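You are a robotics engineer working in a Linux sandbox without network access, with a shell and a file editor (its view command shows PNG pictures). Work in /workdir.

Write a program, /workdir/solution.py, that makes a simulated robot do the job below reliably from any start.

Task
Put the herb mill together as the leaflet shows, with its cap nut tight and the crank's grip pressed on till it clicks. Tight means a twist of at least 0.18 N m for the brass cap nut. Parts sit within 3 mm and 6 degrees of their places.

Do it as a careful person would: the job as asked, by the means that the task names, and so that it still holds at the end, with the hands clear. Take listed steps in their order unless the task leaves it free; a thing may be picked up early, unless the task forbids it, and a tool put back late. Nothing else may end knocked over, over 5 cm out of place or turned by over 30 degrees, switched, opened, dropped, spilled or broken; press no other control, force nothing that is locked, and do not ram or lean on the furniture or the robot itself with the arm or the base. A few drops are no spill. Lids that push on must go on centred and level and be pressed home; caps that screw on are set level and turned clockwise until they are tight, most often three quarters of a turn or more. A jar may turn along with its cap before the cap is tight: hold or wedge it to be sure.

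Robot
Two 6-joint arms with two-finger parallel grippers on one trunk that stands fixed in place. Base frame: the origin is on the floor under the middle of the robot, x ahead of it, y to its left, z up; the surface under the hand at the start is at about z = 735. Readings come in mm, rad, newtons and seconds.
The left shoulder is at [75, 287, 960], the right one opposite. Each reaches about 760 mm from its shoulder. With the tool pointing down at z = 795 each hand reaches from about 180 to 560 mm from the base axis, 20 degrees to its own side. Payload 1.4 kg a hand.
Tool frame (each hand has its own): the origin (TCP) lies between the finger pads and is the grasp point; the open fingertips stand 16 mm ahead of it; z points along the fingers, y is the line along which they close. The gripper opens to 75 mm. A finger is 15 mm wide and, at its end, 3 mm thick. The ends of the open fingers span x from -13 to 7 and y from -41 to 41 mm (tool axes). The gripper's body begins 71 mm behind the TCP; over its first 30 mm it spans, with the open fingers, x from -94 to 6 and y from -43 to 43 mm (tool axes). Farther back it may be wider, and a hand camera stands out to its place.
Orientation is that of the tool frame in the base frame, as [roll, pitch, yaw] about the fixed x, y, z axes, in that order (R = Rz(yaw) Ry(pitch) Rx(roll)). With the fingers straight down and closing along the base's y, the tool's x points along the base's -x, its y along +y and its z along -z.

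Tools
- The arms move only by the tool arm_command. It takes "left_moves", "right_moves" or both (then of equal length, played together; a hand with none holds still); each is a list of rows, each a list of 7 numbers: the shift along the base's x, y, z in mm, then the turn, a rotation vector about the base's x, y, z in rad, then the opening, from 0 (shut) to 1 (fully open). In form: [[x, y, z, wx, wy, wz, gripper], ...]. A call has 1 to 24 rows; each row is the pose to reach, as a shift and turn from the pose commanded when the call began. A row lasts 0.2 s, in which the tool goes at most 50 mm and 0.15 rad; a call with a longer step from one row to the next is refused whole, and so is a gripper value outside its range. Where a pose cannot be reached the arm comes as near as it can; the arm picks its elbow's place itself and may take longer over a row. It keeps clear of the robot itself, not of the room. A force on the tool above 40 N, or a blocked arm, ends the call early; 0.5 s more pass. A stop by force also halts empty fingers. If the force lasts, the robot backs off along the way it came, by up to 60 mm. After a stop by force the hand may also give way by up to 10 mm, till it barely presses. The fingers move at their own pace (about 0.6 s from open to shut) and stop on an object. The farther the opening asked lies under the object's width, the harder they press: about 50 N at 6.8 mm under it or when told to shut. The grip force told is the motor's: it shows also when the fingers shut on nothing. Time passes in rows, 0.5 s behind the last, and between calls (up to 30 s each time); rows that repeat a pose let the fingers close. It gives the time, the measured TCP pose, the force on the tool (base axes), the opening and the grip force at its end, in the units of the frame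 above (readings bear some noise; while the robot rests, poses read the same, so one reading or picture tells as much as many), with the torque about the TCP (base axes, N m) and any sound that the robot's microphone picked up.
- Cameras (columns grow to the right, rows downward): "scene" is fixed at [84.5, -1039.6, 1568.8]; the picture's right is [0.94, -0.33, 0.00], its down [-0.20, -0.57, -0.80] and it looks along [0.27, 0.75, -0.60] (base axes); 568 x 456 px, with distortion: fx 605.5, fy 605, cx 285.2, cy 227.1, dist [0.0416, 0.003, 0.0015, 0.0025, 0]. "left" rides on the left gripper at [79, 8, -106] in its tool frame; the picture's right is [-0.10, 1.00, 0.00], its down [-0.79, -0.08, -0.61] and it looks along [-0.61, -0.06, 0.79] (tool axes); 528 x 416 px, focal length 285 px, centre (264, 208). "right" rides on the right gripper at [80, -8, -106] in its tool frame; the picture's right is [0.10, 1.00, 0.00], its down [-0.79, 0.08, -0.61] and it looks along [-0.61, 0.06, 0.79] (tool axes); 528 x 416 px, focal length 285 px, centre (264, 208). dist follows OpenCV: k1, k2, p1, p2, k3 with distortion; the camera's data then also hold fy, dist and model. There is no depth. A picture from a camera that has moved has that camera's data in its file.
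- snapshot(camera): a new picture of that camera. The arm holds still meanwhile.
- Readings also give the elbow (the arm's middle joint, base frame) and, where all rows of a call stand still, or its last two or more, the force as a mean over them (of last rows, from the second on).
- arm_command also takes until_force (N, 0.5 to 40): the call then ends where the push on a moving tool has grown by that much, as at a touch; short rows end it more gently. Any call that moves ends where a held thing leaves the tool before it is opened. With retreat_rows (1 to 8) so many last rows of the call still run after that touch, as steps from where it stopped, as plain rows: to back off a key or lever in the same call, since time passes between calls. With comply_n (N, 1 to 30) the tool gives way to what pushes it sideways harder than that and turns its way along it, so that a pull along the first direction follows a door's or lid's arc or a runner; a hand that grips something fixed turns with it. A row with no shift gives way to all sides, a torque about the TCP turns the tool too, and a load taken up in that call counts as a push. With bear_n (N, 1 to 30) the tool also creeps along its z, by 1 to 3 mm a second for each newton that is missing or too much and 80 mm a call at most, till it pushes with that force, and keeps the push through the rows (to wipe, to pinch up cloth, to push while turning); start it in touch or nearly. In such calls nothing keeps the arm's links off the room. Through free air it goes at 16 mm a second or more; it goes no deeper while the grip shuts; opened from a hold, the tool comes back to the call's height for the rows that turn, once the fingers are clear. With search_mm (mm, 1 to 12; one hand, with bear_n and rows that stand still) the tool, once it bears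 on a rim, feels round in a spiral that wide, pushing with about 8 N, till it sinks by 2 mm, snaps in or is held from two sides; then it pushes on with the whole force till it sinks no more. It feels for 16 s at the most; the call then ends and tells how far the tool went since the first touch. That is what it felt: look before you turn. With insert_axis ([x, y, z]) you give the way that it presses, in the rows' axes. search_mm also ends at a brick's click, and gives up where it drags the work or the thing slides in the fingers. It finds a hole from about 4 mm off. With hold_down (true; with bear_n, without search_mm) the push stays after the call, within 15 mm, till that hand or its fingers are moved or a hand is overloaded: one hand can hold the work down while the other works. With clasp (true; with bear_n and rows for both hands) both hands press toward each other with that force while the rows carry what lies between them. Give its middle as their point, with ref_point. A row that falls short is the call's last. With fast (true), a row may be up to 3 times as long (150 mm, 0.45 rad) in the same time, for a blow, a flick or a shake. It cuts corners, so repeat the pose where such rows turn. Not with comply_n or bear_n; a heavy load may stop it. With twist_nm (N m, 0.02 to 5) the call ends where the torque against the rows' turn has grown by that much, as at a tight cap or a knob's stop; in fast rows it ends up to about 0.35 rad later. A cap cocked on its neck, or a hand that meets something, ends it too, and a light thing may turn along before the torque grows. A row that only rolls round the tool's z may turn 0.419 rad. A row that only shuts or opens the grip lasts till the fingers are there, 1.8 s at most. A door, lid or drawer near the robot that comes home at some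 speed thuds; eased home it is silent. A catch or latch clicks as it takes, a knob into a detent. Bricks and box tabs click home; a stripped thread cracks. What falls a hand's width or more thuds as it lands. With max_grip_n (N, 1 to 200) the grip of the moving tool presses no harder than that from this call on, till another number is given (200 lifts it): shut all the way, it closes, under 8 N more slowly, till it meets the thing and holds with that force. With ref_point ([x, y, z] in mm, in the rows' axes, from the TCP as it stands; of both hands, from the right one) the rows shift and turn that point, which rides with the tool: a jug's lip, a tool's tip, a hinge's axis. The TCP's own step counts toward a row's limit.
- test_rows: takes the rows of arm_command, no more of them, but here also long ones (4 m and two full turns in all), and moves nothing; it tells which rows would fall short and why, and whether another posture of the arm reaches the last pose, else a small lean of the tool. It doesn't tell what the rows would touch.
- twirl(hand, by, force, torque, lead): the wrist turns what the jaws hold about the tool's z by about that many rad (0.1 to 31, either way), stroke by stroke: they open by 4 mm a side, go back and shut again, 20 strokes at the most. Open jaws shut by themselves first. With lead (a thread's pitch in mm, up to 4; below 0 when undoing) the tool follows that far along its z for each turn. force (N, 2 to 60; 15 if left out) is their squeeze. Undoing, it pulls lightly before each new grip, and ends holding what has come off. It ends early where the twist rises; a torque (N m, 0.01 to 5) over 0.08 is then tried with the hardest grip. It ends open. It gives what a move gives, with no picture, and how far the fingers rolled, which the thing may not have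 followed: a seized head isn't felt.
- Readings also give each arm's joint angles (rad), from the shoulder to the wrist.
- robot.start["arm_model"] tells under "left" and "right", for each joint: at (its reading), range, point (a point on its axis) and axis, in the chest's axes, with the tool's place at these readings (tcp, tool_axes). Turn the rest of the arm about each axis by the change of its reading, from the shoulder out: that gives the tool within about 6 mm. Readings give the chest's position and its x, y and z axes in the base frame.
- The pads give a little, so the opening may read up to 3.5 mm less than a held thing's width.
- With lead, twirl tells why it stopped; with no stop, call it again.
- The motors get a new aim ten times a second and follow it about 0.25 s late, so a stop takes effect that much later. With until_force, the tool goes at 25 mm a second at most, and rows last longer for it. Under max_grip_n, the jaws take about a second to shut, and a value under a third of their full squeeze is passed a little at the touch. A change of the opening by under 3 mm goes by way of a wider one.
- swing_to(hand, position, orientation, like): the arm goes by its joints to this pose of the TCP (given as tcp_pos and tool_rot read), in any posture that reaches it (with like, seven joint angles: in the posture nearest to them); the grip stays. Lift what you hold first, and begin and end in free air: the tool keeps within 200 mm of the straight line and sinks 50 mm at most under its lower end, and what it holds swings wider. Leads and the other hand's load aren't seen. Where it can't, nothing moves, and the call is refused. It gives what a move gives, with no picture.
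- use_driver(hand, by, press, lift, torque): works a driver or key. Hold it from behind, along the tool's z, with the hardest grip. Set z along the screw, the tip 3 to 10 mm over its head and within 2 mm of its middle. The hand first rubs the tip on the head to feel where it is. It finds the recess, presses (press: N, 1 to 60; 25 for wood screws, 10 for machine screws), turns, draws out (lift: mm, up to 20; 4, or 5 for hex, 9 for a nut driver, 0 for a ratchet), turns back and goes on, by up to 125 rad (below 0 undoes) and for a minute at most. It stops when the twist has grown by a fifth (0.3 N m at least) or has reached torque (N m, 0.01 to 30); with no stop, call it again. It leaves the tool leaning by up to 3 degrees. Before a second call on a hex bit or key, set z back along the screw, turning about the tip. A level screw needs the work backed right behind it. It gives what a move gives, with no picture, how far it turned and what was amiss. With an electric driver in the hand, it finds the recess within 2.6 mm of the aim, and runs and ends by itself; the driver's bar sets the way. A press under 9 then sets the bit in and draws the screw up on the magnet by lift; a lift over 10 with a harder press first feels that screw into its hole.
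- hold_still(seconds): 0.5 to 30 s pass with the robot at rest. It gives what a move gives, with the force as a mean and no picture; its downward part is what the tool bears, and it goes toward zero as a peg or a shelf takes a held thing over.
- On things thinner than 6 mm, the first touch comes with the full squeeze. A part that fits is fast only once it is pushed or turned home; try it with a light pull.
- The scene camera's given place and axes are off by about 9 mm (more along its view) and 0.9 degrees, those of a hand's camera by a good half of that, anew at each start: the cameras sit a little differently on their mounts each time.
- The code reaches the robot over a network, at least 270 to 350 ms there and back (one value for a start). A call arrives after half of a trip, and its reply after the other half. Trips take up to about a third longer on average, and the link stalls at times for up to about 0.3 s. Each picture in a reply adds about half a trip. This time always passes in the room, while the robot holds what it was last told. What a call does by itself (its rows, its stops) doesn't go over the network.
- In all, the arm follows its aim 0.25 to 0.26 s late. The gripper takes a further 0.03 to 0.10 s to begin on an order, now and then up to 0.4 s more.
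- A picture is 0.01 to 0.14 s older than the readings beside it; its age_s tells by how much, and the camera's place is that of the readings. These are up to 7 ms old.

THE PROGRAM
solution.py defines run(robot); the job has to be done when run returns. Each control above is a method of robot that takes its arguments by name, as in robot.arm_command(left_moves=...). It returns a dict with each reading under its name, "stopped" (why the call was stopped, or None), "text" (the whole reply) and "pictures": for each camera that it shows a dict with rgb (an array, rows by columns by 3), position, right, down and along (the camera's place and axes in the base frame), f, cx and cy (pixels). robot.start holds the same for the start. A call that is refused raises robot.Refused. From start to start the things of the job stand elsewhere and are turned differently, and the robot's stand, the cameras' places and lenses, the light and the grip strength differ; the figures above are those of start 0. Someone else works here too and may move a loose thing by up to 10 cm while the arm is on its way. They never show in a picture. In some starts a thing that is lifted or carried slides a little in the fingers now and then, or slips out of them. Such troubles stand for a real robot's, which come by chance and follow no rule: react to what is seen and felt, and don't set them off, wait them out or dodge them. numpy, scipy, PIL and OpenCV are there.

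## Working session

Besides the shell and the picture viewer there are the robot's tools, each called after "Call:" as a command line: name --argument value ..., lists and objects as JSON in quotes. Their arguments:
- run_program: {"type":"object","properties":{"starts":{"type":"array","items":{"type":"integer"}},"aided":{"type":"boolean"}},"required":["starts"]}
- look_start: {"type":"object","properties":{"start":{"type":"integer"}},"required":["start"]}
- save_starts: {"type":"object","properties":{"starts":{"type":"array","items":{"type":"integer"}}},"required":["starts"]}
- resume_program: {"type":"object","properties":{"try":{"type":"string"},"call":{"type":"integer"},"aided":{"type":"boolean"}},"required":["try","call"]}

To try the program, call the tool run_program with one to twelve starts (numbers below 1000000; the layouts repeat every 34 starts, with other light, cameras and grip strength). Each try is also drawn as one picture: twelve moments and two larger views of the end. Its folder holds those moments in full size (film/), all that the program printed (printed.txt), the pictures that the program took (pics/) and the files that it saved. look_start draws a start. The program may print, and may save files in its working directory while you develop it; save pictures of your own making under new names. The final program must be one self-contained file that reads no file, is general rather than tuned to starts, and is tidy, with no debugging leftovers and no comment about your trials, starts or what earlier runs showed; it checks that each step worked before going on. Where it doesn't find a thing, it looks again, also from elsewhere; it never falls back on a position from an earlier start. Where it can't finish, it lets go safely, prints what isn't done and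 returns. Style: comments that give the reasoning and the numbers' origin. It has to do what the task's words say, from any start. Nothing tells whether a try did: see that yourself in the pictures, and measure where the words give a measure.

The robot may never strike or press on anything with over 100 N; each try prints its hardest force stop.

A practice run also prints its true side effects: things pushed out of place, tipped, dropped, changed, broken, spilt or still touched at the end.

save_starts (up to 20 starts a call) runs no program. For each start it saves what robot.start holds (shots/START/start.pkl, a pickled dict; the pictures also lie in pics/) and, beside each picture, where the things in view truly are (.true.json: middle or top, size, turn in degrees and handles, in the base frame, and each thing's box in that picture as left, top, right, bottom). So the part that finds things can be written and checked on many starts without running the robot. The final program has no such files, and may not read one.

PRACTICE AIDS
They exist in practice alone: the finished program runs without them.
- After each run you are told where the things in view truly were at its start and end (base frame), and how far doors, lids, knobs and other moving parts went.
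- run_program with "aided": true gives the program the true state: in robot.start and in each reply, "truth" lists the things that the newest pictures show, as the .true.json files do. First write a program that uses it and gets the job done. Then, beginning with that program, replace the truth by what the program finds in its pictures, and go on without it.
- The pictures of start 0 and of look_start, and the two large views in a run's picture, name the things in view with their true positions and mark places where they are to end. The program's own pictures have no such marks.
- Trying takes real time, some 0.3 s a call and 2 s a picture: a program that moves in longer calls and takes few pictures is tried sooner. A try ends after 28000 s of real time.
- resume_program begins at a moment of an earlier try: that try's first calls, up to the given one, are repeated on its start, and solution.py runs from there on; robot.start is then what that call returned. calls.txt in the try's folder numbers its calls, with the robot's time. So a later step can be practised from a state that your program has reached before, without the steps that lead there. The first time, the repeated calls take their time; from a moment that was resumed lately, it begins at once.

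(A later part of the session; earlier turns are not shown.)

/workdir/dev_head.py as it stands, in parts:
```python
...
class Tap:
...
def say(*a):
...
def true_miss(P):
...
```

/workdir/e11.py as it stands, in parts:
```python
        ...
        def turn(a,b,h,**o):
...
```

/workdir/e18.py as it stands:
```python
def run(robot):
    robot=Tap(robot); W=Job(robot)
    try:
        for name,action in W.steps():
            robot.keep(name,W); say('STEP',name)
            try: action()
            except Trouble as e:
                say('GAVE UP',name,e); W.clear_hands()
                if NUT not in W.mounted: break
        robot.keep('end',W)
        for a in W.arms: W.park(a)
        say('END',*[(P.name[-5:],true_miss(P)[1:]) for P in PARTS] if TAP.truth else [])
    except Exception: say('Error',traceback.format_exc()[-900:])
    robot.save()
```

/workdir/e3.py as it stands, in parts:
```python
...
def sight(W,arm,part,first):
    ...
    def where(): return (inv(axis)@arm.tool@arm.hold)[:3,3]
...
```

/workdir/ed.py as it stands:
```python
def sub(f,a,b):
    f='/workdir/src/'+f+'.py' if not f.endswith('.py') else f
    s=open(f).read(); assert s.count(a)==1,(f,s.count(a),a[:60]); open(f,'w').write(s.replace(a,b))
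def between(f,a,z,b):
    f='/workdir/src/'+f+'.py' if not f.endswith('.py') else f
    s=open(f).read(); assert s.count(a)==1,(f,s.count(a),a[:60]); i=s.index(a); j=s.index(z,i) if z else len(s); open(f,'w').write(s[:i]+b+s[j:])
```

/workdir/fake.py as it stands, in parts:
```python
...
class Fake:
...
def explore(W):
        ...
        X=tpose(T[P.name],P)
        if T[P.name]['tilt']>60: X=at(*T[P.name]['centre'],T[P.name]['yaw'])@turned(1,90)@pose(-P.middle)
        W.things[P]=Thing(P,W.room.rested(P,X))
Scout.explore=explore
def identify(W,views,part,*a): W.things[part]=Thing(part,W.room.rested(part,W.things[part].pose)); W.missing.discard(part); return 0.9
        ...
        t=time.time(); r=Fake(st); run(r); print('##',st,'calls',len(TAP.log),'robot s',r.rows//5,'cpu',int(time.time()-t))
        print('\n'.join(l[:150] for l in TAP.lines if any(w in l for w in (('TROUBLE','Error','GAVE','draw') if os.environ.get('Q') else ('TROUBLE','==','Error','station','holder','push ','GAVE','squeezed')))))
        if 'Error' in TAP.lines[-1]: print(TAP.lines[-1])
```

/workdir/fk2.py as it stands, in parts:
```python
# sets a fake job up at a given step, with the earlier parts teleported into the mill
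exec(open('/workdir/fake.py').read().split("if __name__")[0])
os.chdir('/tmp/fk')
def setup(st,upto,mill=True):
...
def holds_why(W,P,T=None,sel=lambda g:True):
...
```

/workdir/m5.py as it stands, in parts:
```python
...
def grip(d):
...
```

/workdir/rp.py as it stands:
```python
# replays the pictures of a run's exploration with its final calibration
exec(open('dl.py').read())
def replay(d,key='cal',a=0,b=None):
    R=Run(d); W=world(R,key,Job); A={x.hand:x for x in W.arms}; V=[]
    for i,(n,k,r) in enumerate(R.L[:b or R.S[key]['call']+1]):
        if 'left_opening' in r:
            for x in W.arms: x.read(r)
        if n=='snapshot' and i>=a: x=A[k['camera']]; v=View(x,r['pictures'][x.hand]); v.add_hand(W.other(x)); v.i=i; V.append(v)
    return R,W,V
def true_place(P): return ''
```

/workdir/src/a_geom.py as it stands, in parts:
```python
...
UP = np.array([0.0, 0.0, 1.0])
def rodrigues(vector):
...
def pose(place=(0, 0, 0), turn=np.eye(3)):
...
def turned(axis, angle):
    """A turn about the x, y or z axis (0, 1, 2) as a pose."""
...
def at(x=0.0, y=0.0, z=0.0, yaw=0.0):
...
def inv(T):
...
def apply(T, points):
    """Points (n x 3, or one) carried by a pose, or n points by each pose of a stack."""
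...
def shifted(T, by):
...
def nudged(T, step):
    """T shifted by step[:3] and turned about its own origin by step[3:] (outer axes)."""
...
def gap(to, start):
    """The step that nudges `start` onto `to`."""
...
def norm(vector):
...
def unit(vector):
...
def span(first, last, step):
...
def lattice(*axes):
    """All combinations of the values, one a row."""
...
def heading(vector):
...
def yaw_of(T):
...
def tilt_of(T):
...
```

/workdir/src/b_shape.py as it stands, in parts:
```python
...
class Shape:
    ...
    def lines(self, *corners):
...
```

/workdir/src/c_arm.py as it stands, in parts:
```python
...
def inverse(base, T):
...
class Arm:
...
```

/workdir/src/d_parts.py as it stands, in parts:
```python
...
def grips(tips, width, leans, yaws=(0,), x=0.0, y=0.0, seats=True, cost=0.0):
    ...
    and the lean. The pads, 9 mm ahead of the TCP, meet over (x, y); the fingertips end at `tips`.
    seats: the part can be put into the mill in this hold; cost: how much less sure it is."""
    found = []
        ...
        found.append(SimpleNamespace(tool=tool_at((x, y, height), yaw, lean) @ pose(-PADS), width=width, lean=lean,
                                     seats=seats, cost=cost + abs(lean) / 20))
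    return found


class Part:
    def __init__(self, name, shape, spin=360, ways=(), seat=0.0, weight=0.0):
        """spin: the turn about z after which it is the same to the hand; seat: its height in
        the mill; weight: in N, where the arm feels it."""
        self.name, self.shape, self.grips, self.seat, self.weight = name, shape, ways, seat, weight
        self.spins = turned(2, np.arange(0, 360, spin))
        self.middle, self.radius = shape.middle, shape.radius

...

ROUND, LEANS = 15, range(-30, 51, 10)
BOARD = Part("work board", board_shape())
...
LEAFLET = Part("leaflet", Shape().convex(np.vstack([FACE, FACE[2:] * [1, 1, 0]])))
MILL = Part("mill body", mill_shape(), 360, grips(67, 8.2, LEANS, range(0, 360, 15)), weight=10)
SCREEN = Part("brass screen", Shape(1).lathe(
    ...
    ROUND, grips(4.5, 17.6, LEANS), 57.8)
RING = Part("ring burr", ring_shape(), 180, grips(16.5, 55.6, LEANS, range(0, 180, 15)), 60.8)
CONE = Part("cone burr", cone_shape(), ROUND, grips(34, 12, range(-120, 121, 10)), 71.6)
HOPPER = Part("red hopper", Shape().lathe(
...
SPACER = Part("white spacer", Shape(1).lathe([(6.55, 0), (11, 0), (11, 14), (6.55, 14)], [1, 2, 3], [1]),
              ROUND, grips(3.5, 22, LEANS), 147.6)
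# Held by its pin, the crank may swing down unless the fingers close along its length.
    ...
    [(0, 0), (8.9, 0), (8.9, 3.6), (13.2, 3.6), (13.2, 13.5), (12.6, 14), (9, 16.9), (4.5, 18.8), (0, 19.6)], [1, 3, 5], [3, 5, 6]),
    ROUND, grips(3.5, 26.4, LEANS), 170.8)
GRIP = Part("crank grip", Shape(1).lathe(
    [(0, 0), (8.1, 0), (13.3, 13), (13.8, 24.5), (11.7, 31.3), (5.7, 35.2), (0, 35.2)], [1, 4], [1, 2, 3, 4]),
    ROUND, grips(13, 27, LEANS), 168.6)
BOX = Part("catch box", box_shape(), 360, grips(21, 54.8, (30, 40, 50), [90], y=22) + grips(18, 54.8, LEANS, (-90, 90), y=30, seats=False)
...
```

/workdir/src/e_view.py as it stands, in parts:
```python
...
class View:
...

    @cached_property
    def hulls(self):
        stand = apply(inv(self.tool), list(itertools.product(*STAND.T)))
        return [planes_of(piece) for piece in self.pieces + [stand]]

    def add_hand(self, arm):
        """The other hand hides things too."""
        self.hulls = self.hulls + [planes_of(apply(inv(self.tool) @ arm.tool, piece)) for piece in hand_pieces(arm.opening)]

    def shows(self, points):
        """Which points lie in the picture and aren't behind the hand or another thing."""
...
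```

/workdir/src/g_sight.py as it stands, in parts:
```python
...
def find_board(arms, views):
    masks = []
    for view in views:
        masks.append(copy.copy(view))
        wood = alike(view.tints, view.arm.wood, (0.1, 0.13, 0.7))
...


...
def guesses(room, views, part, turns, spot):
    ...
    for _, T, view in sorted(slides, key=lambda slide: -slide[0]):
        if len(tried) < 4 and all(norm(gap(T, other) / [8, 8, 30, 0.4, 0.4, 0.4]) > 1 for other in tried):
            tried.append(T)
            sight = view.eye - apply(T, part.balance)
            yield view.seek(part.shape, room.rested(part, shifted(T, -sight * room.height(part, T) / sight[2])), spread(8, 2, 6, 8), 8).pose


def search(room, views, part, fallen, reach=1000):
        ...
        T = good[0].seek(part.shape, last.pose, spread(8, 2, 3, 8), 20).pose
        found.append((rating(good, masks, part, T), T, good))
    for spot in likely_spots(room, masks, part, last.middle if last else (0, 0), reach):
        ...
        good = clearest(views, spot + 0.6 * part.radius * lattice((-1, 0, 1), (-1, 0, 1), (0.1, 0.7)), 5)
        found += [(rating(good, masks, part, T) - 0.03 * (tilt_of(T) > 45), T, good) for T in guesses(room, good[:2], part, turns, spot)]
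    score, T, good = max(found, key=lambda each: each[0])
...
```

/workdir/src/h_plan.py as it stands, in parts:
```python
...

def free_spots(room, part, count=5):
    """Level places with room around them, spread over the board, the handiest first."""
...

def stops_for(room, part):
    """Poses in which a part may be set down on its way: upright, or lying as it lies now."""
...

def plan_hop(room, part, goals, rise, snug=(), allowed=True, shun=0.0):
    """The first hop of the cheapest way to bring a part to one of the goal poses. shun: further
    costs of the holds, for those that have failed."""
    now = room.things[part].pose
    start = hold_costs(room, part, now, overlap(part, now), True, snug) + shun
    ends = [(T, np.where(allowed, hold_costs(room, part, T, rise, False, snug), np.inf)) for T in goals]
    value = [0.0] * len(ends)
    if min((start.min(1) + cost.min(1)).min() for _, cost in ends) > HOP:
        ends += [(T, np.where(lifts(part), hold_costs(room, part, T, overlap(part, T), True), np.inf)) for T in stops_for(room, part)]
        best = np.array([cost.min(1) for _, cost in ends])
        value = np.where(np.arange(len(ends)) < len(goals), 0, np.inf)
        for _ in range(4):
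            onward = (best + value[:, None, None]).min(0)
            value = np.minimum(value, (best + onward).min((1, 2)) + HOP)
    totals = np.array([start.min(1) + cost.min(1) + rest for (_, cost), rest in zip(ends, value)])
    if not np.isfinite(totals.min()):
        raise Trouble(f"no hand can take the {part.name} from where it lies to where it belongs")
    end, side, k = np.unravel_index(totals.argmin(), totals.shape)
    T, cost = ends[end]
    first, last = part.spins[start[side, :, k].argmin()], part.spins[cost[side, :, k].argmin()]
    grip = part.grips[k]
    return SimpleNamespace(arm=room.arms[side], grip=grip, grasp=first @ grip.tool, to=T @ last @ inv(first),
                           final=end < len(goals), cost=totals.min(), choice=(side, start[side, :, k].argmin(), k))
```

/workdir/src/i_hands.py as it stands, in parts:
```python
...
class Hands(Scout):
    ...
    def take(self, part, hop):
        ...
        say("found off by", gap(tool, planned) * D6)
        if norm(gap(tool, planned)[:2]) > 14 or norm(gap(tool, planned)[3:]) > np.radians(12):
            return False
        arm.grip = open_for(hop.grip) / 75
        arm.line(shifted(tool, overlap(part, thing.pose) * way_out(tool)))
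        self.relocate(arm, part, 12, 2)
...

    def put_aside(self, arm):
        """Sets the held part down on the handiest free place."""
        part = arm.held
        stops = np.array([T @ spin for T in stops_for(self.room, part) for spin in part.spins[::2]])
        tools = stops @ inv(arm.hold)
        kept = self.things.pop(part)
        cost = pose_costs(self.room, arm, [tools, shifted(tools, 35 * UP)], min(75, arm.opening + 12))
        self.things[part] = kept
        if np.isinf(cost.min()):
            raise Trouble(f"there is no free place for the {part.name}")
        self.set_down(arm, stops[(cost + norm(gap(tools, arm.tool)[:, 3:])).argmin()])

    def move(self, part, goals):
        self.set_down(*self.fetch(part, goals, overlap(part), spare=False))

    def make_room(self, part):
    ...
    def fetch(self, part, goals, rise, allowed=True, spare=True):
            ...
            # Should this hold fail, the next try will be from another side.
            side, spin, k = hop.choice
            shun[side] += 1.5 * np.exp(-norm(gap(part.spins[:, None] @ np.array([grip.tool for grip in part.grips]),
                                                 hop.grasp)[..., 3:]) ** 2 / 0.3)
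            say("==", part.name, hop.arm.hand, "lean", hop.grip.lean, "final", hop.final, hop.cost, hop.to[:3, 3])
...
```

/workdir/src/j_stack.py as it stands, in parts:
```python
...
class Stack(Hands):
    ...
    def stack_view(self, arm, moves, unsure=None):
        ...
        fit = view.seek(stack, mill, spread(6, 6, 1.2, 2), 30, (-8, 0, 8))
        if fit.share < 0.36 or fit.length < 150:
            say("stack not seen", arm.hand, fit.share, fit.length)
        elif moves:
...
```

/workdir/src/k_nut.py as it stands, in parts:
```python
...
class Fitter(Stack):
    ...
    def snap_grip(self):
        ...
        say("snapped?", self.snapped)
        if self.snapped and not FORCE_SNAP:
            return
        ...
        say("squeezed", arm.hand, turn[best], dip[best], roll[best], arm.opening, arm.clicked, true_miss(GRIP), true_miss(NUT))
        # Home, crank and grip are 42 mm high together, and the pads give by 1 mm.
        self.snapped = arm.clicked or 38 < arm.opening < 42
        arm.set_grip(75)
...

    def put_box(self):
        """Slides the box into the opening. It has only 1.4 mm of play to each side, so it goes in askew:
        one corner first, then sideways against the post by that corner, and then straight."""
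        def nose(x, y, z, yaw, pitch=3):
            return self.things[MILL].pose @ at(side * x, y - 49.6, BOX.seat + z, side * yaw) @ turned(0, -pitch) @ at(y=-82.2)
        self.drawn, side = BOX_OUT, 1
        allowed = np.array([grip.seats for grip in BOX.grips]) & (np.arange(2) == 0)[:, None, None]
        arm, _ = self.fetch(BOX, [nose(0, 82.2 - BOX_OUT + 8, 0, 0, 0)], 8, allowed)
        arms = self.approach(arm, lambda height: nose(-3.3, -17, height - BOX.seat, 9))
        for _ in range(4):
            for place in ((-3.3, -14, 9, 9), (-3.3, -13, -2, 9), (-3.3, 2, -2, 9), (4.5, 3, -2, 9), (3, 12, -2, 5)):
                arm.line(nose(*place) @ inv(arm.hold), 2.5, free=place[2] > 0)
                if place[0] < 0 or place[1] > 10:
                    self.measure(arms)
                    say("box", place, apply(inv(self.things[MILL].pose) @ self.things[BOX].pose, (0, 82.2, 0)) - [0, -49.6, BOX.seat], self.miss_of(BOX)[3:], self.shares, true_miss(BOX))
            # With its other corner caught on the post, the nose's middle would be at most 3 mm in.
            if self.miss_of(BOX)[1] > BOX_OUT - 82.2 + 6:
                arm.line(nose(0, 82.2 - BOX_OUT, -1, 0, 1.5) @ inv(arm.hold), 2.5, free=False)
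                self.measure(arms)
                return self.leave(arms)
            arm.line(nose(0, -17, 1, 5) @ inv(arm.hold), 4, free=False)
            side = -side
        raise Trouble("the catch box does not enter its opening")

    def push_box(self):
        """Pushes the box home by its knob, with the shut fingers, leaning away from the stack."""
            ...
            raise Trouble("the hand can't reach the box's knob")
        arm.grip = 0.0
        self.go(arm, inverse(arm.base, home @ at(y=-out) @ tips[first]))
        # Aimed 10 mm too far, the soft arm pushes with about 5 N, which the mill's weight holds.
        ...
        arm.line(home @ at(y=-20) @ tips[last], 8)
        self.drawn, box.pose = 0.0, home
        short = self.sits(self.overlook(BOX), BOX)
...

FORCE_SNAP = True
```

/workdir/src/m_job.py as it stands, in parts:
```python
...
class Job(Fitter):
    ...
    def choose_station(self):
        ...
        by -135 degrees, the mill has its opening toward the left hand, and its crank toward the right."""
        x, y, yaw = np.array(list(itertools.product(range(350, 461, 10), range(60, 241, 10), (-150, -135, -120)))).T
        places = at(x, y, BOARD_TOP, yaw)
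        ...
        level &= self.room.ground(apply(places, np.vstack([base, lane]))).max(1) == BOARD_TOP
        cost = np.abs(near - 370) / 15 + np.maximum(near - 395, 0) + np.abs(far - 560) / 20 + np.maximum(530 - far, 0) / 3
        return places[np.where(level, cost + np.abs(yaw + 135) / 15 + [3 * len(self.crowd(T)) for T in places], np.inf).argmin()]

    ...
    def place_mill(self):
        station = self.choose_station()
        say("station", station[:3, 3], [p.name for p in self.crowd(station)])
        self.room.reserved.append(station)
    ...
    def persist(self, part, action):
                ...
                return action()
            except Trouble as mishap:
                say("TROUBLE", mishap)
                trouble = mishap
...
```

```bash
cd /workdir; export OPENBLAS_NUM_THREADS=1; cp -r src src_042; cat > /tmp/p.py <<'E'
exec(open('/workdir/ed.py').read())
# ---- parts: holds for lying parts, tipping
sub('d_parts','''    seats: the part can be put into the mill in this hold; cost: how much less sure it is."""''',
 '''    seats: the part can be put into the mill in this hold; cost: how much less sure it is. Leans
    beyond 50 degrees are for a part that lies on its side."""''')
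sub('d_parts','''                                     seats=seats, cost=cost + abs(lean) / 20))''','''                                     seats=seats and (abs(lean) <= 50 or tips > 30), cost=cost + abs(lean) / 20))''')
sub('d_parts','''    def __init__(self, name, shape, spin=360, ways=(), seat=0.0, weight=0.0):
        """spin: the turn about z after which it is the same to the hand; seat: its height in
        the mill; weight: in N, where the arm feels it."""
        self.name, self.shape, self.grips, self.seat, self.weight = name, shape, ways, seat, weight
''','''    def __init__(self, name, shape, spin=360, ways=(), seat=0.0, weight=0.0, rights=20):
        """spin: the turn about z after which it is the same to the hand; seat: its height in
        the mill; weight: in N, where the arm feels it; rights: the tilt from which it surely
        falls back on its foot, two thirds of that at which its weight stands over the foot's rim."""
        self.name, self.shape, self.grips, self.seat, self.weight, self.rights = name, shape, ways, seat, weight, rights
''')
sub('d_parts','''    @cached_property
    def skin(self):''','''    @cached_property
    def tipping(self):
        """The cost of setting it down from one grip with the hand placed as for another, so that it tilts."""
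        pads = np.array([grip.tool for grip in self.grips]) @ pose(PADS)
        off = gap(inv(pads)[:, None] @ pads, np.eye(4))
        tilt = np.degrees(np.abs(off[..., 4]))
        return np.where((norm(off[..., :3]) < 8) & (norm(off[..., 3::2]) < 0.01) & (tilt < self.rights + 1), tilt / 6, np.inf)

    @cached_property
    def skin(self):''')
sub('d_parts','ROUND, LEANS = 15, range(-30, 51, 10)','ROUND, LEANS, ALL_LEANS = 15, range(-30, 51, 10), range(-120, 131, 10)')
sub('d_parts','grips(67, 8.2, LEANS, range(0, 360, 15)), weight=10)','grips(67, 8.2, LEANS, range(0, 360, 15)), weight=10, rights=0)')
sub('d_parts','grips(16.5, 55.6, LEANS, range(0, 180, 15)), 60.8)','grips(16.5, 55.6, range(-70, 101, 10), range(0, 180, 15)), 60.8, rights=30)')
sub('d_parts','grips(34, 12, range(-120, 121, 10)), 71.6)','grips(34, 12, ALL_LEANS), 71.6)')
sub('d_parts','ROUND, grips(3.5, 22, LEANS), 147.6)','ROUND, grips(3.5, 22, ALL_LEANS), 147.6, rights=30)')
sub('d_parts','ROUND, grips(3.5, 26.4, LEANS), 170.8)','ROUND, grips(3.5, 26.4, ALL_LEANS), 170.8, rights=30)')
sub('d_parts','ROUND, grips(13, 27, LEANS), 168.6)','ROUND, grips(13, 27, ALL_LEANS), 168.6, rights=16)')
# ---- planner
between('h_plan','def free_spots','def stops_for','''def free_spots(room, part, count=6):
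    """Level places with room around them, on the board or the table: the handiest for each arm in turn."""
    size = min(part.radius, 85)
    spots = lattice(span(size + 185, 600, 15), span(-440, 440, 20), [0])
    spots[:, 2] = room.ground(spots)
    disc = lattice(*[span(-size - 12, size + 12, 10)] * 2, [0])
    level = np.ptp(room.ground(spots[:, None] + disc[norm(disc) < size + 13]), axis=1) < 1
    others = [other for other in room.things if other not in (part, BOARD)]
    free = np.min([room.distance(spots + UP * z, others, 150) for z in (2, 25, 110)], 0) - size
    for T in room.reserved if part is not MILL else ():
        free = np.minimum(free, norm(spots - T[:3, 3]) - size - 110)
    cost = np.where(level & (free > 8), np.abs(spots[:, 0] - 330) + 4 * np.maximum(50 - free, 0), np.inf)
    found = []
    while len(found) < count and np.isfinite(cost.min()):
        found.append(spots[(cost + 0.5 * np.abs(spots[:, 1] + 50 * (-1) ** len(found))).argmin()])
        cost[norm(spots - found[-1]) < 100] = np.inf
    return found


''')
between('h_plan','def plan_hop',None,'''def plan_hop(room, part, goals, rise, snug=(), allowed=True, shun=0.0):
    """The first hop of the cheapest way to bring a part to one of the goal poses. shun: further
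    costs of the holds, for those that have failed."""
    now = room.things[part].pose
    start = hold_costs(room, part, now, overlap(part, now), True, snug) + shun
    if np.isinf(start.min()):
        raise Trouble(f"no hand can take the {part.name} where it lies")
    ends = [(T, np.where(allowed, hold_costs(room, part, T, rise, False, snug), np.inf)) for T in goals]
    # A part that leans much is seen least well, so it is first set down level.
    laying = np.array([cost.min(1) for _, cost in ends])        # [end, arm, grip]
    value, doubt = np.zeros(len(ends)), 100 * (25 < tilt_of(now) < 70)
    if (start.min(1) + laying).min() + doubt > HOP:
        stops = [(T, np.where(lifts(part), hold_costs(room, part, T, overlap(part, T), True), np.inf)) for T in stops_for(room, part)]
        ends += stops
        taking = np.array([cost.min(1) for _, cost in ends])
        laying = np.concatenate([laying, (taking[len(goals):, :, None] + part.tipping).min(-1)])
        value = np.r_[value, np.full(len(stops), np.inf)]
        for _ in range(4):
            value = np.minimum(value, (taking + (laying + value[:, None, None]).min(0)).min((1, 2)) + HOP)
        value[:len(goals)] += doubt
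    totals = start.min(1) + laying + value[:, None, None]
    if np.isinf(totals.min()):
        raise Trouble(f"no hand can take the {part.name} from where it lies to where it belongs")
    end, side, k = np.unravel_index(totals.argmin(), totals.shape)
    T, cost = ends[end]
    like = k if end < len(goals) else (cost[side].min(0) + part.tipping[k]).argmin()
    grasp = part.spins[start[side, :, k].argmin()] @ part.grips[k].tool
    to = T @ part.spins[cost[side, :, like].argmin()] @ part.grips[like].tool @ inv(grasp)
    return SimpleNamespace(arm=room.arms[side], grip=part.grips[k], grasp=grasp, final=end < len(goals), cost=totals.min(),
                           to=to if like == k else shifted(to, -room.height(part, to) * UP))


''')
sub('i_hands','''            side, spin, k = hop.choice
            shun[side] += 1.5 * np.exp(-norm(gap(part.spins[:, None] @ np.array([grip.tool for grip in part.grips]),
                                                 hop.grasp)[..., 3:]) ** 2 / 0.3)''','''            holds = part.spins[:, None] @ np.array([grip.tool for grip in part.grips])
            shun[self.arms.index(hop.arm)] += 1.5 * np.exp(-norm(gap(holds, hop.grasp)[..., 3:]) ** 2 / 0.3)''')
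sub('i_hands','''        if norm(gap(tool, planned)[:2]) > 14 or norm(gap(tool, planned)[3:]) > np.radians(12):
            return False
        arm.grip = open_for(hop.grip) / 75
        arm.line(shifted(tool, overlap(part, thing.pose) * way_out(tool)))''','''        off, above = gap(tool, planned), shifted(tool, overlap(part, thing.pose) * way_out(tool))
        if norm(off[:2]) > 14 or norm(off[3:]) > np.radians(12) or arm.slack(inverse(arm.base, np.array([tool, above]))).min() < 0:
            return False
        arm.grip = open_for(hop.grip) / 75
        arm.line(above)''')
between('i_hands','    def put_aside','    def move','''    def put_aside(self, arm):
        """Sets the held part down on the handiest free place, tilted if the hand can't get there otherwise."""
        part = arm.held
        stops = np.array([T @ spin for T in stops_for(self.room, part) for spin in part.spins[::2]]).reshape(-1, 4, 4)
        for tilt in part.rights * np.array([0, -0.5, 0.5, -1, 1]) if len(stops) else ():
            poses = stops @ inv(arm.hold) @ pose(PADS) @ turned(1, tilt) @ pose(-PADS) @ arm.hold
            poses[:, 2, 3] += apply(stops, part.shape.cloud)[..., 2].min(1) - apply(poses, part.shape.cloud)[..., 2].min(1)
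            tools, kept = poses @ inv(arm.hold), self.things.pop(part)
            cost = pose_costs(self.room, arm, [tools, shifted(tools, 35 * UP)], min(75, arm.opening + 12))
            self.things[part] = kept
            if np.isfinite(cost.min()):
                return self.set_down(arm, poses[(cost + norm(gap(tools, arm.tool)[:, 3:])).argmin()])
        raise Trouble(f"there is no free place for the {part.name}")

''')
# ---- finder
sub('g_sight','''    for view in views:
        size = part.radius''','''    # Beside a step of the ground, a small part may lean on it.
    ways = turned(2, np.arange(0, 360, 30))[:, :3, 0]
    uphill = room.ground(spot + 18 * ways) @ ways
    propped = part.radius < 25 and norm(uphill) > 1
    if propped:
        turns = np.vstack([turns, pose(turn=rodrigues(np.radians([[20], [40]]) * unit(np.cross(uphill, UP)))) @ turns[0]])
    for view in views:
        size = part.radius''')
sub('g_sight','''            yield view.seek(part.shape, room.rested(part, shifted(T, -sight * room.height(part, T) / sight[2])), spread(8, 2, 6, 8), 8).pose''',
'''            T = shifted(T, -sight * room.height(part, T) / sight[2])
            yield view.seek(part.shape, T if propped else room.rested(part, T), spread(8, 2, 6, 8), 8).pose''')
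sub('g_sight','''        found += [(rating(good, masks, part, T) - 0.03 * (tilt_of(T) > 45), T, good) for T in guesses(room, good[:2], part, turns, spot)]''',
'''        # A pose that sinks into the ground or hovers is wrong, however well its outline fits.
        found += [(rating(good, masks, part, T) - 0.03 * (tilt_of(T) > 55) - 0.05 * max(0, abs(room.height(part, T)) - 5), T, good)
                  for T in guesses(room, good[:2], part, turns, spot)]''')
sub('g_sight','''        found.append((rating(good, masks, part, T), T, good))''','''        found.append((rating(good, masks, part, T) - 0.05 * max(0, abs(room.height(part, T)) - 5), T, good))''')
# ---- stack lost
sub('j_stack','''        if fit.share < 0.36 or fit.length < 150:
''','''        if moves and fit.share < 0.36:      # someone may have moved the mill
            wide = view.seek(stack, mill, spread(40, 4, 1.2, 10), 64, (-60, -30, 0, 30, 60))
            fit = wide if wide.share > 0.6 else fit
        if fit.share < 0.36 or fit.length < 150:
''')
# ---- grip, box
sub('k_nut','if self.snapped and not FORCE_SNAP:','if self.snapped:')
sub('k_nut','\n\nFORCE_SNAP = True\n','\n\n')
sub('k_nut','''        # Home, crank and grip are 42 mm high together, and the pads give by 1 mm.
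        self.snapped = arm.clicked or 38 < arm.opening < 42''','''        # Home, crank and grip are 42 mm high together; fingers that stand a little askew read 2 mm more.
        self.snapped = arm.clicked or 38 < arm.opening < 44.6''')
between('k_nut','    def put_box','    def push_box','''    def put_box(self):
        """Slides the box into the opening. It has only 1.4 mm of play to each side, so it goes in askew:
        one corner first, then sideways against the post by that corner, and then straight."""
        def nose(x, y, z, yaw, pitch=3):
            return self.things[MILL].pose @ at(side * x, y - 49.6, BOX.seat + z, side * yaw) @ turned(0, -pitch) @ at(y=-82.2)
        self.drawn, side = BOX_OUT, -1
        allowed = np.array([grip.seats for grip in BOX.grips]) & (np.arange(2) == 0)[:, None, None]
        arm, _ = self.fetch(BOX, [nose(0, 82.2 - BOX_OUT + 8, 0, 0, 0)], 8, allowed)
        arms = self.approach(arm, lambda height: nose(-3.3, -17, height - BOX.seat, 9))
        for _ in range(4):
            for place in ((-3.3, -14, 9, 9), (-3.3, -13, -2, 9), (-3.3, 2, -2, 9), (5.5, 3, -2, 9), (3.5, 14, -2, 5)):
                arm.line(nose(*place) @ inv(arm.hold), 2.5, free=place[2] > 0)
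                if not 0 < place[1] < 10:
                    self.measure(arms)
                    say("box", place, apply(inv(self.things[MILL].pose) @ self.things[BOX].pose, (0, 82.2, 0)) - [0, -49.6, BOX.seat], self.miss_of(BOX)[3:], self.shares, true_miss(BOX))
            # With its other corner caught on the post, the nose's middle would be at most 3 mm in.
            if self.miss_of(BOX)[1] > BOX_OUT - 82.2 + 6:
                arm.line(nose(0, 82.2 - BOX_OUT + 3, -1, 0, 1.5) @ inv(arm.hold), 2.5, free=False)
                self.measure(arms)
                return self.leave(arms)
            arm.line(nose(0, -17, 1, 5) @ inv(arm.hold), 4, free=False)
            side = -side
        raise Trouble("the catch box does not enter its opening")

''')
between('k_nut','        arm.grip = 0.0\n        self.go(arm, inverse(arm.base, home','        self.drawn, box.pose = 0.0','''
        def push_to(y, pace):
            leaning = np.clip((out + y) / (out + 10), 0, 1) * gap(tips[last], tips[first])
            arm.line(home @ at(y=y) @ nudged(tips[first], leaning), pace, free=False)
            return apply(inv(home) @ arm.tool, (-1.7, 0, 16.3))[1] + 28
        arm.grip = 0.0
        self.go(arm, inverse(arm.base, home @ at(y=-out) @ tips[first]))
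        # Half out, the box hangs askew and jams under a finger that holds it so. So it is pushed in
        # strokes and let go in between. Aimed 10 mm too far, the soft arm pushes with about 5 N.
        reached = 15 - out
        for _ in range(8):
            aim = min(reached + 18, 10)
            reached = push_to(aim, 4)
            say("pushed", aim, reached, arm.force)
            if aim == 10:
                break
            push_to(reached - 6, 6)
        push_to(-20, 8)
''')
sub('m_job','''        cost = np.abs(near - 370)''','''        # The hand that brings the box reaches far back toward the robot's stand.
        hand = hand_spheres(70)
        bringing = apply(places @ at(y=-149, z=BOX.seat) @ BOX.grips[0].tool, hand[:, :3])
        cramped = np.maximum(25 - (self.room.fixed_distance(bringing) - hand[:, 3]).min(1), 0)
        cost = cramped / 4 + np.abs(near - 370)''')
E
python3 /tmp/p.py; grep -n "cramped" src/m_job.py; python3 mk.py e18.py; cat > /tmp/a.py <<'E'
exec(open('/workdir/rp.py').read())
R,W,V=replay('runs/042_start3','putting the brass cap nut in place',652,730)
print(len(V),[v.i for v in V])
for a in range(0,len(V)-4):
    vs=V[a:a+5]
    t=time.time(); s,T=search(W.room,vs,NUT,True,190); print(vs[0].i,round(s,2),apply(T,NUT.middle),int(tilt_of(T)),int(heading(T[:3,2])),round(time.time()-t,1))
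R,W,V=replay('runs/042_start7','putting the crank in place',527,607)
print([v.i for v in V])
for vs in (V[3:17],V[3:19],V[14:19],V[-5:]):
    t=time.time(); s,T=search(W.room,vs,CRANK,True,1000); print(vs[0].i,round(s,2),apply(T,CRANK.middle),int(tilt_of(T)),int(yaw_of(T)),round(time.time()-t,1))
E
python3 /tmp/a.py
```

```text
25:        cramped = np.maximum(25 - (self.room.fixed_distance(bringing) - hand[:, 3]).min(1), 0)
26:        cost = cramped / 4 + np.abs(near - 370) / 15 + np.maximum(near - 395, 0) + np.abs(far - 560) / 20 + np.maximum(530 - far, 0) / 3
31 [652, 657, 659, 661, 663, 665, 670, 672, 674, 676, 678, 683, 685, 687, 689, 691, 696, 698, 700, 702, 704, 706, 711, 713, 715, 717, 719, 721, 723, 725, 729]
652 0.46 [ 570.7 -283.1  747.1] 27 2 0.9
657 0.7 [ 570.9 -282.8  748. ] 40 3 0.7
659 0.69 [ 570.9 -282.9  748. ] 40 3 0.7
661 0.71 [ 570.6 -282.3  748.3] 40 3 0.5
663 0.78 [ 570.2 -282.3  748.2] 40 4 0.5
665 0.72 [ 570.2 -282.3  747.8] 42 3 0.5
670 0.45 [ 570.1 -282.5  748.5] 91 27 0.8
672 0.44 [ 572.2 -278.6  742.8] 27 4 0.7
674 0.42 [ 572.4 -278.1  742.8] 26 1 0.8
676 0.63 [ 570.6 -281.9  746.8] 43 1 1.1
678 0.62 [ 570.1 -282.6  747.3] 43 2 0.9
683 0.62 [ 570.2 -282.6  747.4] 42 2 0.9
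685 0.62 [ 570.1 -282.8  747.4] 43 2 0.9
687 0.39 [ 570.2 -282.3  747.5] 22 2 0.8
689 0.61 [ 570.4 -282.5  747.5] 41 3 0.5
691 0.63 [ 570.5 -282.4  747.5] 39 2 0.5
696 0.64 [ 570.1 -282.3  747.5] 40 2 0.5
698 0.64 [ 570.4 -282.2  747.5] 39 2 0.5
700 0.65 [ 570.6 -282.3  747.6] 39 2 0.5
702 0.62 [ 570.8 -282.5  747.8] 40 3 0.5
704 0.64 [ 570.7 -282.5  748.1] 42 2 0.5
706 0.47 [ 571.9 -284.1  746.4] 22 8 0.5
711 0.49 [ 571.9 -282.7  746.1] 22 8 0.7
713 0.61 [ 570.9 -282.6  747.4] 42 2 0.5
715 0.6 [ 570.8 -282.5  747.1] 42 2 0.5
717 0.37 [ 571.4 -281.5  746.3] 20 1 1.1
719 0.61 [ 571.  -282.7  747.1] 41 1 0.5
[534, 536, 546, 548, 550, 552, 554, 560, 562, 571, 573, 575, 577, 579, 585, 587, 599, 601, 603, 605]
548 0.94 [ 324.9 -386.   757.2] 3 -88 2.3
548 0.94 [ 325.1 -387.1  757.4] 1 -88 1.7
585 1.06 [ 325.2 -388.9  756.2] 0 -86 1.1
587 1.1 [ 325.1 -388.5  756.6] 1 -86 1.2
```

```bash
cd /workdir; export OPENBLAS_NUM_THREADS=1; python3 - <<'E'
exec(open('/workdir/ed.py').read())
sub('g_sight','np.radians([[20], [40]])','np.radians([[15], [30], [45]])')
sub('g_sight','if len(tried) < 4 and all(norm(gap(T, other) / [8, 8, 30, 0.4, 0.4, 0.4]) > 1 for other in tried):','if len(tried) < 4 + 3 * propped and all(norm(gap(T, other) / [8, 8, 30, 0.4, 0.4, 0.4]) > 1 - propped / 2 for other in tried):')
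sub('/workdir/fake.py',"X=at(*T[P.name]['centre'],T[P.name]['yaw'])@turned(1,90)@pose(-P.middle)","X=at(*T[P.name]['centre'],T[P.name]['yaw']-85)@turned(1,90)@pose(-P.middle)\n        for f in os.environ.get('FLIP','').split(','):\n            if f and P.name.endswith(f.split(':')[0]): X=at(*T[P.name]['centre'],float(f.split(':')[2]))@turned(1,float(f.split(':')[1]))@pose(-P.middle)")
sub('/workdir/fake.py',"        W.things[P]=Thing(P,W.room.rested(P,X))","        W.things[P]=Thing(P,W.room.rested(P,X))\n        if T[P.name]['tilt']==43: W.things[P]=Thing(P,at(*T[P.name]['centre'])@turned(1,41)@pose(-P.middle))")
E
python3 mk.py e18.py; python3 /tmp/a.py | head -28 | awk '{printf "%s/%s ", $2, $(NF-1)}'; echo; (python3 fake.py 3 18 | grep -v "holder\|push \|squeezed" | cut -c1-110 > /tmp/o1 &  FLIP=nut:90:40,grip:90:200,spacer:90:100,"ring burr:90:30" python3 fake.py 2 | grep -v "holder\|push \|squeezed" | cut -c1-110 > /tmp/o2; wait); sleep 20; cat /tmp/o1 /tmp/o2
```

```text
[652,/725, 0.54/-7 0.71/4 0.7/4 0.73/4 0.78/4 0.7/3 0.45/27 0.44/4 0.42/1 0.62/1 0.62/3 0.61/3 0.61/3 0.58/4 0.54/2 0.63/2 0.65/2 0.64/2 0.65/2 0.63/3 0.58/2 0.63/2 0.63/2 0.47/4 0.41/-7 0.51/2 0.51/1 
## 3 calls 1121 robot s 1710 cpu 36
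[4 1/1] station [370.  60. 744.] ['brass screen', 'red hopper']
[4 2/2] == brass screen right lean 0 final True 0.00 [ 391.7 -140.   744. ]
[22 4/5] == red hopper left lean 0 final True 0.00 [325.1 340.  735. ]
[43 11/12] == mill body right lean 30 final False 10.00 [360.  20. 744.]
[63 12/12] == mill body left lean 0 final True 0.00 [370.  60. 744.]
[87 13/13] == brass screen right lean 10 final True 1.00 [370.   60.  801.8]
[118 15/15] == ring burr right lean 0 final True 0.00 [370.   60.  804.8]
[150 16/16] == cone burr left lean 30 final True 3.00 [370.   60.  815.6]
[188 18/18] == red hopper left lean 10 final True 1.93 [370.   60.  822.2]
[224 19/19] == hopper lid right lean 20 final True 2.00 [370.   60.  866.5]
[258 20/21] == white spacer left lean -10 final True 1.84 [370.   60.  891.6]
[298 21/22] == crank right lean 20 final True 6.00 [370.   60.  905.6]
[332 24/25] == brass cap nut right lean 50 final False 17.12 [230.3 -61.8 736.5]
[352 26/26] == brass cap nut left lean 0 final True 1.27 [370.   60.  921.1]
[1009 30/30] == crank grip right lean 20 final True 2.62 [308.5  24.5 912.5]
[1044 34/34] == catch box right lean 0 final False 10.00 [ 336.6 -135.3  744. ]
[1064 34/34] == catch box left lean 30 final True 3.00 [320.3 148.6 755.2]
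## 18 calls 712 robot s 1183 cpu 64
[4 0/37] station [430. 200. 744.] ['brass screen', 'cone burr']
[4 2/39] == brass screen left lean 0 final True 0.00 [317.3  20.  744. ]
[22 13/50] == cone burr left lean 110 final True 12.43 [278.3 389.8 752.3]
[41 14/51] == mill body left lean -20 final True 3.02 [430. 200. 744.]
[64 15/52] == brass screen left lean 10 final True 1.00 [430.  200.  801.8]
[95 16/54] == ring burr left lean -10 final True 1.67 [430.  200.  804.8]
[127 29/66] == cone burr left lean 80 final True 11.68 [430.  200.  815.6]
[162 31/68] == red hopper left lean 10 final True 1.73 [430.  200.  822.2]
[196 32/69] == hopper lid right lean 50 final True 5.00 [430.  200.  866.5]
[230 34/71] == white spacer left lean 0 final True 0.93 [430.  200.  891.6]
[266 49/86] == crank right lean 0 final False 16.00 [368.9 -60.  744. ]
[286 50/87] == crank left lean 10 final True 5.00 [430.  200.  905.6]
[318 51/88] == brass cap nut right lean 50 final True 6.51 [430.  200.  921.1]
[602 55/92] == crank grip right lean 40 final True 5.95 [368.5 164.5 912.5]
[637 61/98] == catch box right lean 0 final False 10.00 [321.9 -35.3 744. ]
[656 62/99] == catch box left lean 30 final True 3.00 [380.  288.5 755.2]
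## 2 calls 172 robot s 271 cpu 16
[4 1/1] station [420. 140. 744.] ['brass screen']
[4 3/3] == brass screen left lean 0 final True 0.00 [302.4 -60.  735. ]
[22 9/9] == mill body right lean 30 final False 19.20 [540. -80. 744.]
[41 14/14] == mill body right lean 30 final True 7.65 [420. 140. 744.]
[66 15/15] == brass screen left lean 10 final True 1.00 [420.1 139.9 801.8]
[97 16/16] TROUBLE no hand can take the ring burr where it lies
[112 16/16] TROUBLE no hand can take the ring burr where it lies
[125 16/17] TROUBLE no hand can take the ring burr where it lies
[138 16/17] TROUBLE no hand can take the ring burr where it lies
[151 17/17] TROUBLE no hand can take the ring burr where it lies
[164 17/17] TROUBLE no hand can take the ring burr where it lies
[167 17/17] GAVE UP putting the ring burr in place no hand can take the ring burr where it lies
```

```bash
cd /workdir; export OPENBLAS_NUM_THREADS=1; (FLIP=nut:90:40,grip:90:200,spacer:90:100 python3 fake.py 2 | grep -v "holder\|push \|squeezed" | cut -c1-110 | tail -n +10 > /tmp/o1 &  FLIP=nut:90:240,grip:90:20,spacer:90:0,"ring burr:90:30" python3 fake.py 16 | grep -v "holder\|push \|squeezed" | cut -c1-110 > /tmp/o2; wait); cat /tmp/o1 /tmp/o2
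```

```text
[191 17/17] == hopper lid right lean 40 final True 4.00 [420.1 139.9 866.5]
[225 18/18] == white spacer left lean -50 final True 6.07 [420.1 139.9 891.6]
[262 20/20] == crank left lean 20 final True 6.00 [420.1 139.9 905.6]
[298 34/35] == brass cap nut right lean 90 final False 21.03 [319.9 -69.7 748.2]
[317 35/35] == brass cap nut left lean -50 final True 5.03 [420.1 139.9 921.1]
[598 38/38] == crank grip right lean -50 final True 5.32 [369.8  89.9 912.5]
[628 42/43] == catch box right lean 10 final False 11.00 [262.9 -31.4 735. ]
[648 43/43] == catch box left lean 30 final True 3.00 [348.9 212.4 755.2]
## 16 calls 134 robot s 198 cpu 4
[4 1/1] station [410. 140. 744.] []
[4 2/2] == mill body left lean -10 final True 1.81 [410. 140. 744.]
[27 3/3] == brass screen right lean 30 final True 6.23 [410.  139.9 801.8]
[59 3/4] TROUBLE no hand can take the ring burr where it lies
[74 4/4] TROUBLE no hand can take the ring burr where it lies
[87 4/4] TROUBLE no hand can take the ring burr where it lies
[100 4/5] TROUBLE no hand can take the ring burr where it lies
[113 4/5] TROUBLE no hand can take the ring burr where it lies
[126 4/5] TROUBLE no hand can take the ring burr where it lies
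[129 4/5] GAVE UP putting the ring burr in place no hand can take the ring burr where it lies
```

```bash
cd /workdir; export OPENBLAS_NUM_THREADS=1; python3 - <<'E'
exec(open('/workdir/ed.py').read())
sub('d_parts','''seats=seats and (abs(lean) <= 50 or tips > 30), cost=cost + abs(lean) / 20))''','''seats=seats and (lean in LEANS or tips > 30), cost=cost + abs(lean) / 20))''')
sub('d_parts','''Leans
    beyond 50 degrees are for a part that lies on its side."""''','''Leans
    beyond the usual ones are for a part that lies on its side; only the tall cone is seated in them."""''')
E
python3 mk.py e18.py; cat > /tmp/a.py <<'E'
exec(open('/workdir/fk2.py').read())
W=setup(16,SCREEN,False); T=W.things[RING].pose; print(T,tilt_of(T))
c=hold_costs(W.room,RING,T,overlap(RING,T),True); print(np.isfinite(c).sum())
holds_why(W,RING,sel=lambda g:g.lean==80 and abs(g.tool[1,1])>0.99)
E
FLIP="ring burr:90:30" python3 /tmp/a.py | cut -c1-250
```

```text
[[ -0.8  -0.6  -0.1 594.2]
 [ -0.6   0.8  -0.  264.9]
 [  0.1   0.1  -1.  774.1]
 [  0.    0.    0.    1. ]] 174.44354577351183
0
```

```bash
cd /workdir; export OPENBLAS_NUM_THREADS=1; python3 - <<'E'
exec(open('/workdir/ed.py').read())
sub('/workdir/fake.py',"@turned(1,float(f.split(':')[1]))@pose(-P.middle)","@turned(1,float(f.split(':')[1]))@turned(2,90*(P is RING))@pose(-P.middle)")
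sub('/workdir/fake.py',"('TROUBLE','Error','GAVE','draw')","('TROUBLE','Error','GAVE','draw','station')")
sub('m_job','''            except Trouble as mishap:
                say("TROUBLE", mishap)''','''            except (Trouble, ValueError) as mishap:     # a picture without edges can make a fit singular
                say("TROUBLE", mishap, "" if isinstance(mishap, Trouble) else traceback.format_exc()[-700:])''')
sub('m_job','''        say("station", station[:3, 3], [p.name''','''        say("station", station[:3, 3], int(yaw_of(station)), [p.name''')
E
python3 mk.py e18.py; (Q=1 python3 fake.py 24 31 26 27 10 | cut -c1-110 > /tmp/o1 &  (FLIP=nut:90:240,grip:90:20,spacer:90:0,"ring burr:90:30" python3 fake.py 16 | grep -v "holder\|push \|squeezed" | cut -c1-110;  Q=1 python3 fake.py 9 28 0 | cut -c1-110) > /tmp/o2; wait); cat /tmp/o1 /tmp/o2
```

```text
## 24 calls 695 robot s 1153 cpu 39
[4 1/1] station [400. 150. 744.] -135 []
[4 2/3] == draw mill left 40 inf [-47.6  49.9   2.5  -0.   -0.1   0. ]
## 31 calls 1055 robot s 1577 cpu 30
[4 0/40] station [370. 110. 744.] -150 ['ring burr', 'red hopper']
## 26 calls 870 robot s 1422 cpu 64
[4 0/70] station [350. 120. 744.] -119 ['brass screen', 'ring burr', 'white spacer']
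[777 45/114] TROUBLE no hand can take the catch box from where it lies to where it belongs 
[792 49/118] TROUBLE no hand can take the catch box from where it lies to where it belongs 
[805 53/122] TROUBLE no hand can take the catch box from where it lies to where it belongs 
[818 57/126] TROUBLE no hand can take the catch box from where it lies to where it belongs 
[831 60/129] TROUBLE no hand can take the catch box from where it lies to where it belongs 
[844 64/133] TROUBLE no hand can take the catch box from where it lies to where it belongs 
[847 64/133] GAVE UP putting the catch box in place no hand can take the catch box from where it lies to where
## 27 calls 709 robot s 1183 cpu 31
[4 0/134] station [400. 110. 744.] -135 ['red hopper']
## 10 calls 694 robot s 1159 cpu 39
[4 0/166] station [410. 140. 744.] -135 ['ring burr']
## 16 calls 134 robot s 196 cpu 3
[4 1/1] station [410. 140. 744.] -135 []
[4 1/1] == mill body left lean -10 final True 1.81 [410. 140. 744.]
[27 2/2] == brass screen right lean 30 final True 6.23 [410.  139.9 801.8]
[59 2/3] TROUBLE no hand can take the ring burr where it lies 
[74 3/3] TROUBLE no hand can take the ring burr where it lies 
[87 3/3] TROUBLE no hand can take the ring burr where it lies 
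[100 3/3] TROUBLE no hand can take the ring burr where it lies 
[113 3/4] TROUBLE no hand can take the ring burr where it lies 
[126 3/4] TROUBLE no hand can take the ring burr where it lies 
[129 3/4] GAVE UP putting the ring burr in place no hand can take the ring burr where it lies
## 9 calls 668 robot s 1125 cpu 37
[4 1/1] station [400. 150. 744.] -135 ['ring burr']
## 28 calls 751 robot s 1263 cpu 51
[4 0/38] station [410. 120. 744.] -135 ['red hopper', 'hopper lid']
## 0 calls 732 robot s 1243 cpu 43
[4 0/89] station [400. 110. 744.] -135 ['brass screen', 'ring burr']
```

```bash
cd /workdir; export OPENBLAS_NUM_THREADS=1; python3 - <<'E'
exec(open('/workdir/ed.py').read())
sub('m_job','''cramped = np.maximum(25 - (self.room.fixed_distance(bringing) - hand[:, 3]).min(1), 0)
        cost = cramped / 4 + np.abs''','''cramped = np.maximum(25 - (self.room.fixed_distance(bringing) - hand[:, 3]).min(1), 0)
        cost = (cramped / 7) ** 2 + np.abs''')
sub('m_job','range(350, 461, 10), range(60, 241, 10), (-150, -135, -120)','range(340, 461, 10), range(60, 241, 10), (-165, -150, -135, -120)')
sub('m_job','''        return places[np.where(level, cost + np.abs(yaw + 135) / 15 + [3 * len(self.crowd(T)) for T in places], np.inf).argmin()]''',
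'''        cost += np.abs(yaw + 135) / 15 + 10 * (yaw < -160) + [3 * len(self.crowd(T)) for T in places]
        say("cramped", cramped[np.where(level, cost, np.inf).argmin()], np.where(level, cost, np.inf).min())
        return places[np.where(level, cost, np.inf).argmin()]''')
E
python3 mk.py e18.py; cat > /tmp/a.py <<'E'
exec(open('/workdir/fk2.py').read())
for s in range(34):
    r=Tap(Fake(s)); W=Job(r); W.explore(); T=W.choose_station(); print(s,T[:2,3],int(yaw_of(T)),TAP.lines[-1].split(']')[1],[int(norm((T[:3,3]-b)[:2])) for b in BASES.values()],len(W.crowd(T)),end=' | ' if s%2==0 else '\n')
os.environ['FLIP']="ring burr:90:30"
W=setup(16,SCREEN,False); T=W.things[RING].pose; print(T,tilt_of(T))
holds_why(W,RING,sel=lambda g:g.lean==80)
E
python3 /tmp/a.py | cut -c1-200 | head -32
```

```text
0 [400. 110.] -135  cramped 2.25 8.77 [389, 532] 2 | 1 [390. 100.] -135  cramped 12.25 13.01 [385, 518] 1
2 [420. 140.] -135  cramped 0.00 5.02 [393, 568] 1 | 3 [370.  60.] -150  cramped 0.00 31.02 [392, 475] 2
4 [390. 120.] -150  cramped 0.00 5.69 [375, 534] 1 | 5 [410. 140.] -135  cramped 0.00 4.10 [384, 562] 1
6 [400. 150.] -135  cramped 2.25 6.41 [371, 564] 2 | 7 [440. 230.] -150  cramped 9.88 17.69 [386, 652] 3
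8 [390. 140.] -150  cramped 0.00 4.72 [366, 550] 1 | 9 [400. 150.] -135  cramped 2.25 3.41 [371, 564] 1
10 [410. 140.] -135  cramped 0.00 4.10 [384, 562] 1 | 11 [440. 190.] -150  cramped 10.88 14.73 [395, 620] 2
12 [400. 160.] -135  cramped 2.25 3.86 [367, 572] 1 | 13 [400. 150.] -135  cramped 2.25 3.41 [371, 564] 1
14 [400. 140.] -135  cramped 2.25 3.68 [375, 556] 1 | 15 [400. 140.] -135  cramped 2.25 6.68 [375, 556] 2
16 [410. 140.] -135  cramped 0.00 1.10 [384, 562] 0 | 17 [400. 150.] -135  cramped 2.25 6.41 [371, 564] 2
18 [430. 200.] -150  cramped 8.88 12.59 [383, 622] 2 | 19 [400. 150.] -135  cramped 2.25 3.41 [371, 564] 1
20 [400. 150.] -135  cramped 2.25 6.41 [371, 564] 2 | 21 [410. 140.] -165  cramped 0.00 19.10 [384, 562] 2
22 [400. 150.] -135  cramped 2.25 3.41 [371, 564] 1 | 23 [410. 190.] -135  cramped 0.00 2.32 [366, 602] 0
24 [400. 150.] -135  cramped 2.25 0.41 [371, 564] 0 | 25 [430. 140.] -135  cramped 0.00 17.06 [403, 574] 2
26 [400. 190.] -165  cramped 0.00 20.66 [357, 596] 2 | 27 [400. 110.] -135  cramped 2.25 5.77 [389, 532] 1
28 [400. 120.] -135  cramped 2.25 8.06 [384, 540] 2 | 29 [400. 110.] -135  cramped 2.25 8.77 [389, 532] 2
30 [430. 170.] -135  cramped 0.00 6.39 [392, 598] 1 | 31 [370. 110.] -150  cramped 0.00 15.06 [363, 514] 2
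32 [370.  70.] -150  cramped 0.00 33.70 [386, 482] 4 | 33 [400. 110.] -135  cramped 2.25 8.77 [389, 532] 2
[[ -0.5   0.1   0.9 579.9]
 [  0.9   0.2   0.5 257.7]
 [ -0.1   1.   -0.1 773.3]
 [  0.    0.    0.    1. ]] 98.5590996875777
```

```bash
cd /workdir; export OPENBLAS_NUM_THREADS=1; python3 - <<'E'
exec(open('/workdir/ed.py').read())
sub('d_parts','range(-70, 101, 10), range(0, 180, 15))','ALL_LEANS, range(0, 180, 15))')
E
python3 mk.py e18.py; (Q=1 python3 fake.py 21 26 32 7 | cut -c1-110 | uniq -f2 > /tmp/o1 &  (FLIP=nut:90:240,grip:90:20,spacer:90:0,"ring burr:90:30" python3 fake.py 16 | grep -v "holder\|push \|squeezed" | cut -c1-110;  Q=1 python3 fake.py 11 18 | cut -c1-110) > /tmp/o2; wait); cat /tmp/o1 /tmp/o2
```

```text
## 21 calls 490 robot s 774 cpu 67
[4 1/1] station [410. 140. 744.] -165 ['red hopper', 'white spacer']
[352 46/46] TROUBLE there is no free way for the arm 
[385 60/59] GAVE UP tightening the cap nut there is no free way for the arm
## 26 calls 1091 robot s 1654 cpu 72
[4 0/67] station [400. 190. 744.] -165 ['ring burr', 'white spacer']
## 32 calls 1110 robot s 1704 cpu 53
[4 1/140] station [370.  70. 744.] -150 ['brass screen', 'cone burr', 'red hopper', 'white spacer']
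## 7 calls 763 robot s 1295 cpu 51
[4 0/192] station [440. 230. 744.] -150 ['brass screen', 'cone burr', 'red hopper']
## 16 calls 756 robot s 1278 cpu 178
[4 1/1] station [410. 140. 744.] -135 []
[4 1/2] == mill body left lean -10 final True 1.81 [410. 140. 744.]
[27 2/3] == brass screen right lean 30 final True 6.23 [410.  139.9 801.8]
[59 41/41] == ring burr left lean 110 final False 31.88 [ 343.7 -165.3  781.1]
[79 42/42] == ring burr left lean 50 final True 6.80 [410.  139.9 804.8]
[110 44/44] == cone burr left lean 0 final True 0.00 [410.  139.9 815.6]
[138 45/45] == red hopper left lean 40 final True 4.84 [410.  139.9 822.2]
[169 47/46] == hopper lid right lean 40 final True 4.00 [410.  139.9 866.5]
[203 68/67] == white spacer right lean 120 final False 41.25 [ 334.7 -164.7  757.1]
[223 86/85] == white spacer left lean -40 final False 14.48 [332. 300. 744.]
[246 88/87] == white spacer left lean 0 final True 0.88 [410.  139.9 891.6]
[287 90/89] == crank right lean 40 final True 6.51 [410.  139.9 905.6]
[320 114/113] == brass cap nut right lean -50 final False 15.78 [330.5 -55.6 747. ]
[340 116/115] == brass cap nut left lean 0 final True 0.92 [410.  139.9 921.1]
[625 145/142] == crank grip right lean 100 final False 28.44 [ 342.1 -176.6  756.5]
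[646 170/167] == crank grip right lean 50 final True 8.00 [359.7  89.8 912.5]
[679 175/172] == catch box right lean 0 final False 10.47 [351.3 -55.3 744. ]
[700 176/173] == catch box left lean 30 final True 3.47 [338.8 212.4 755.2]
## 11 calls 742 robot s 1238 cpu 61
[4 1/1] station [440. 190. 744.] -150 ['ring burr', 'red hopper']
## 18 calls 712 robot s 1183 cpu 54
[4 0/62] station [430. 200. 744.] -150 ['brass screen', 'cone burr']
```

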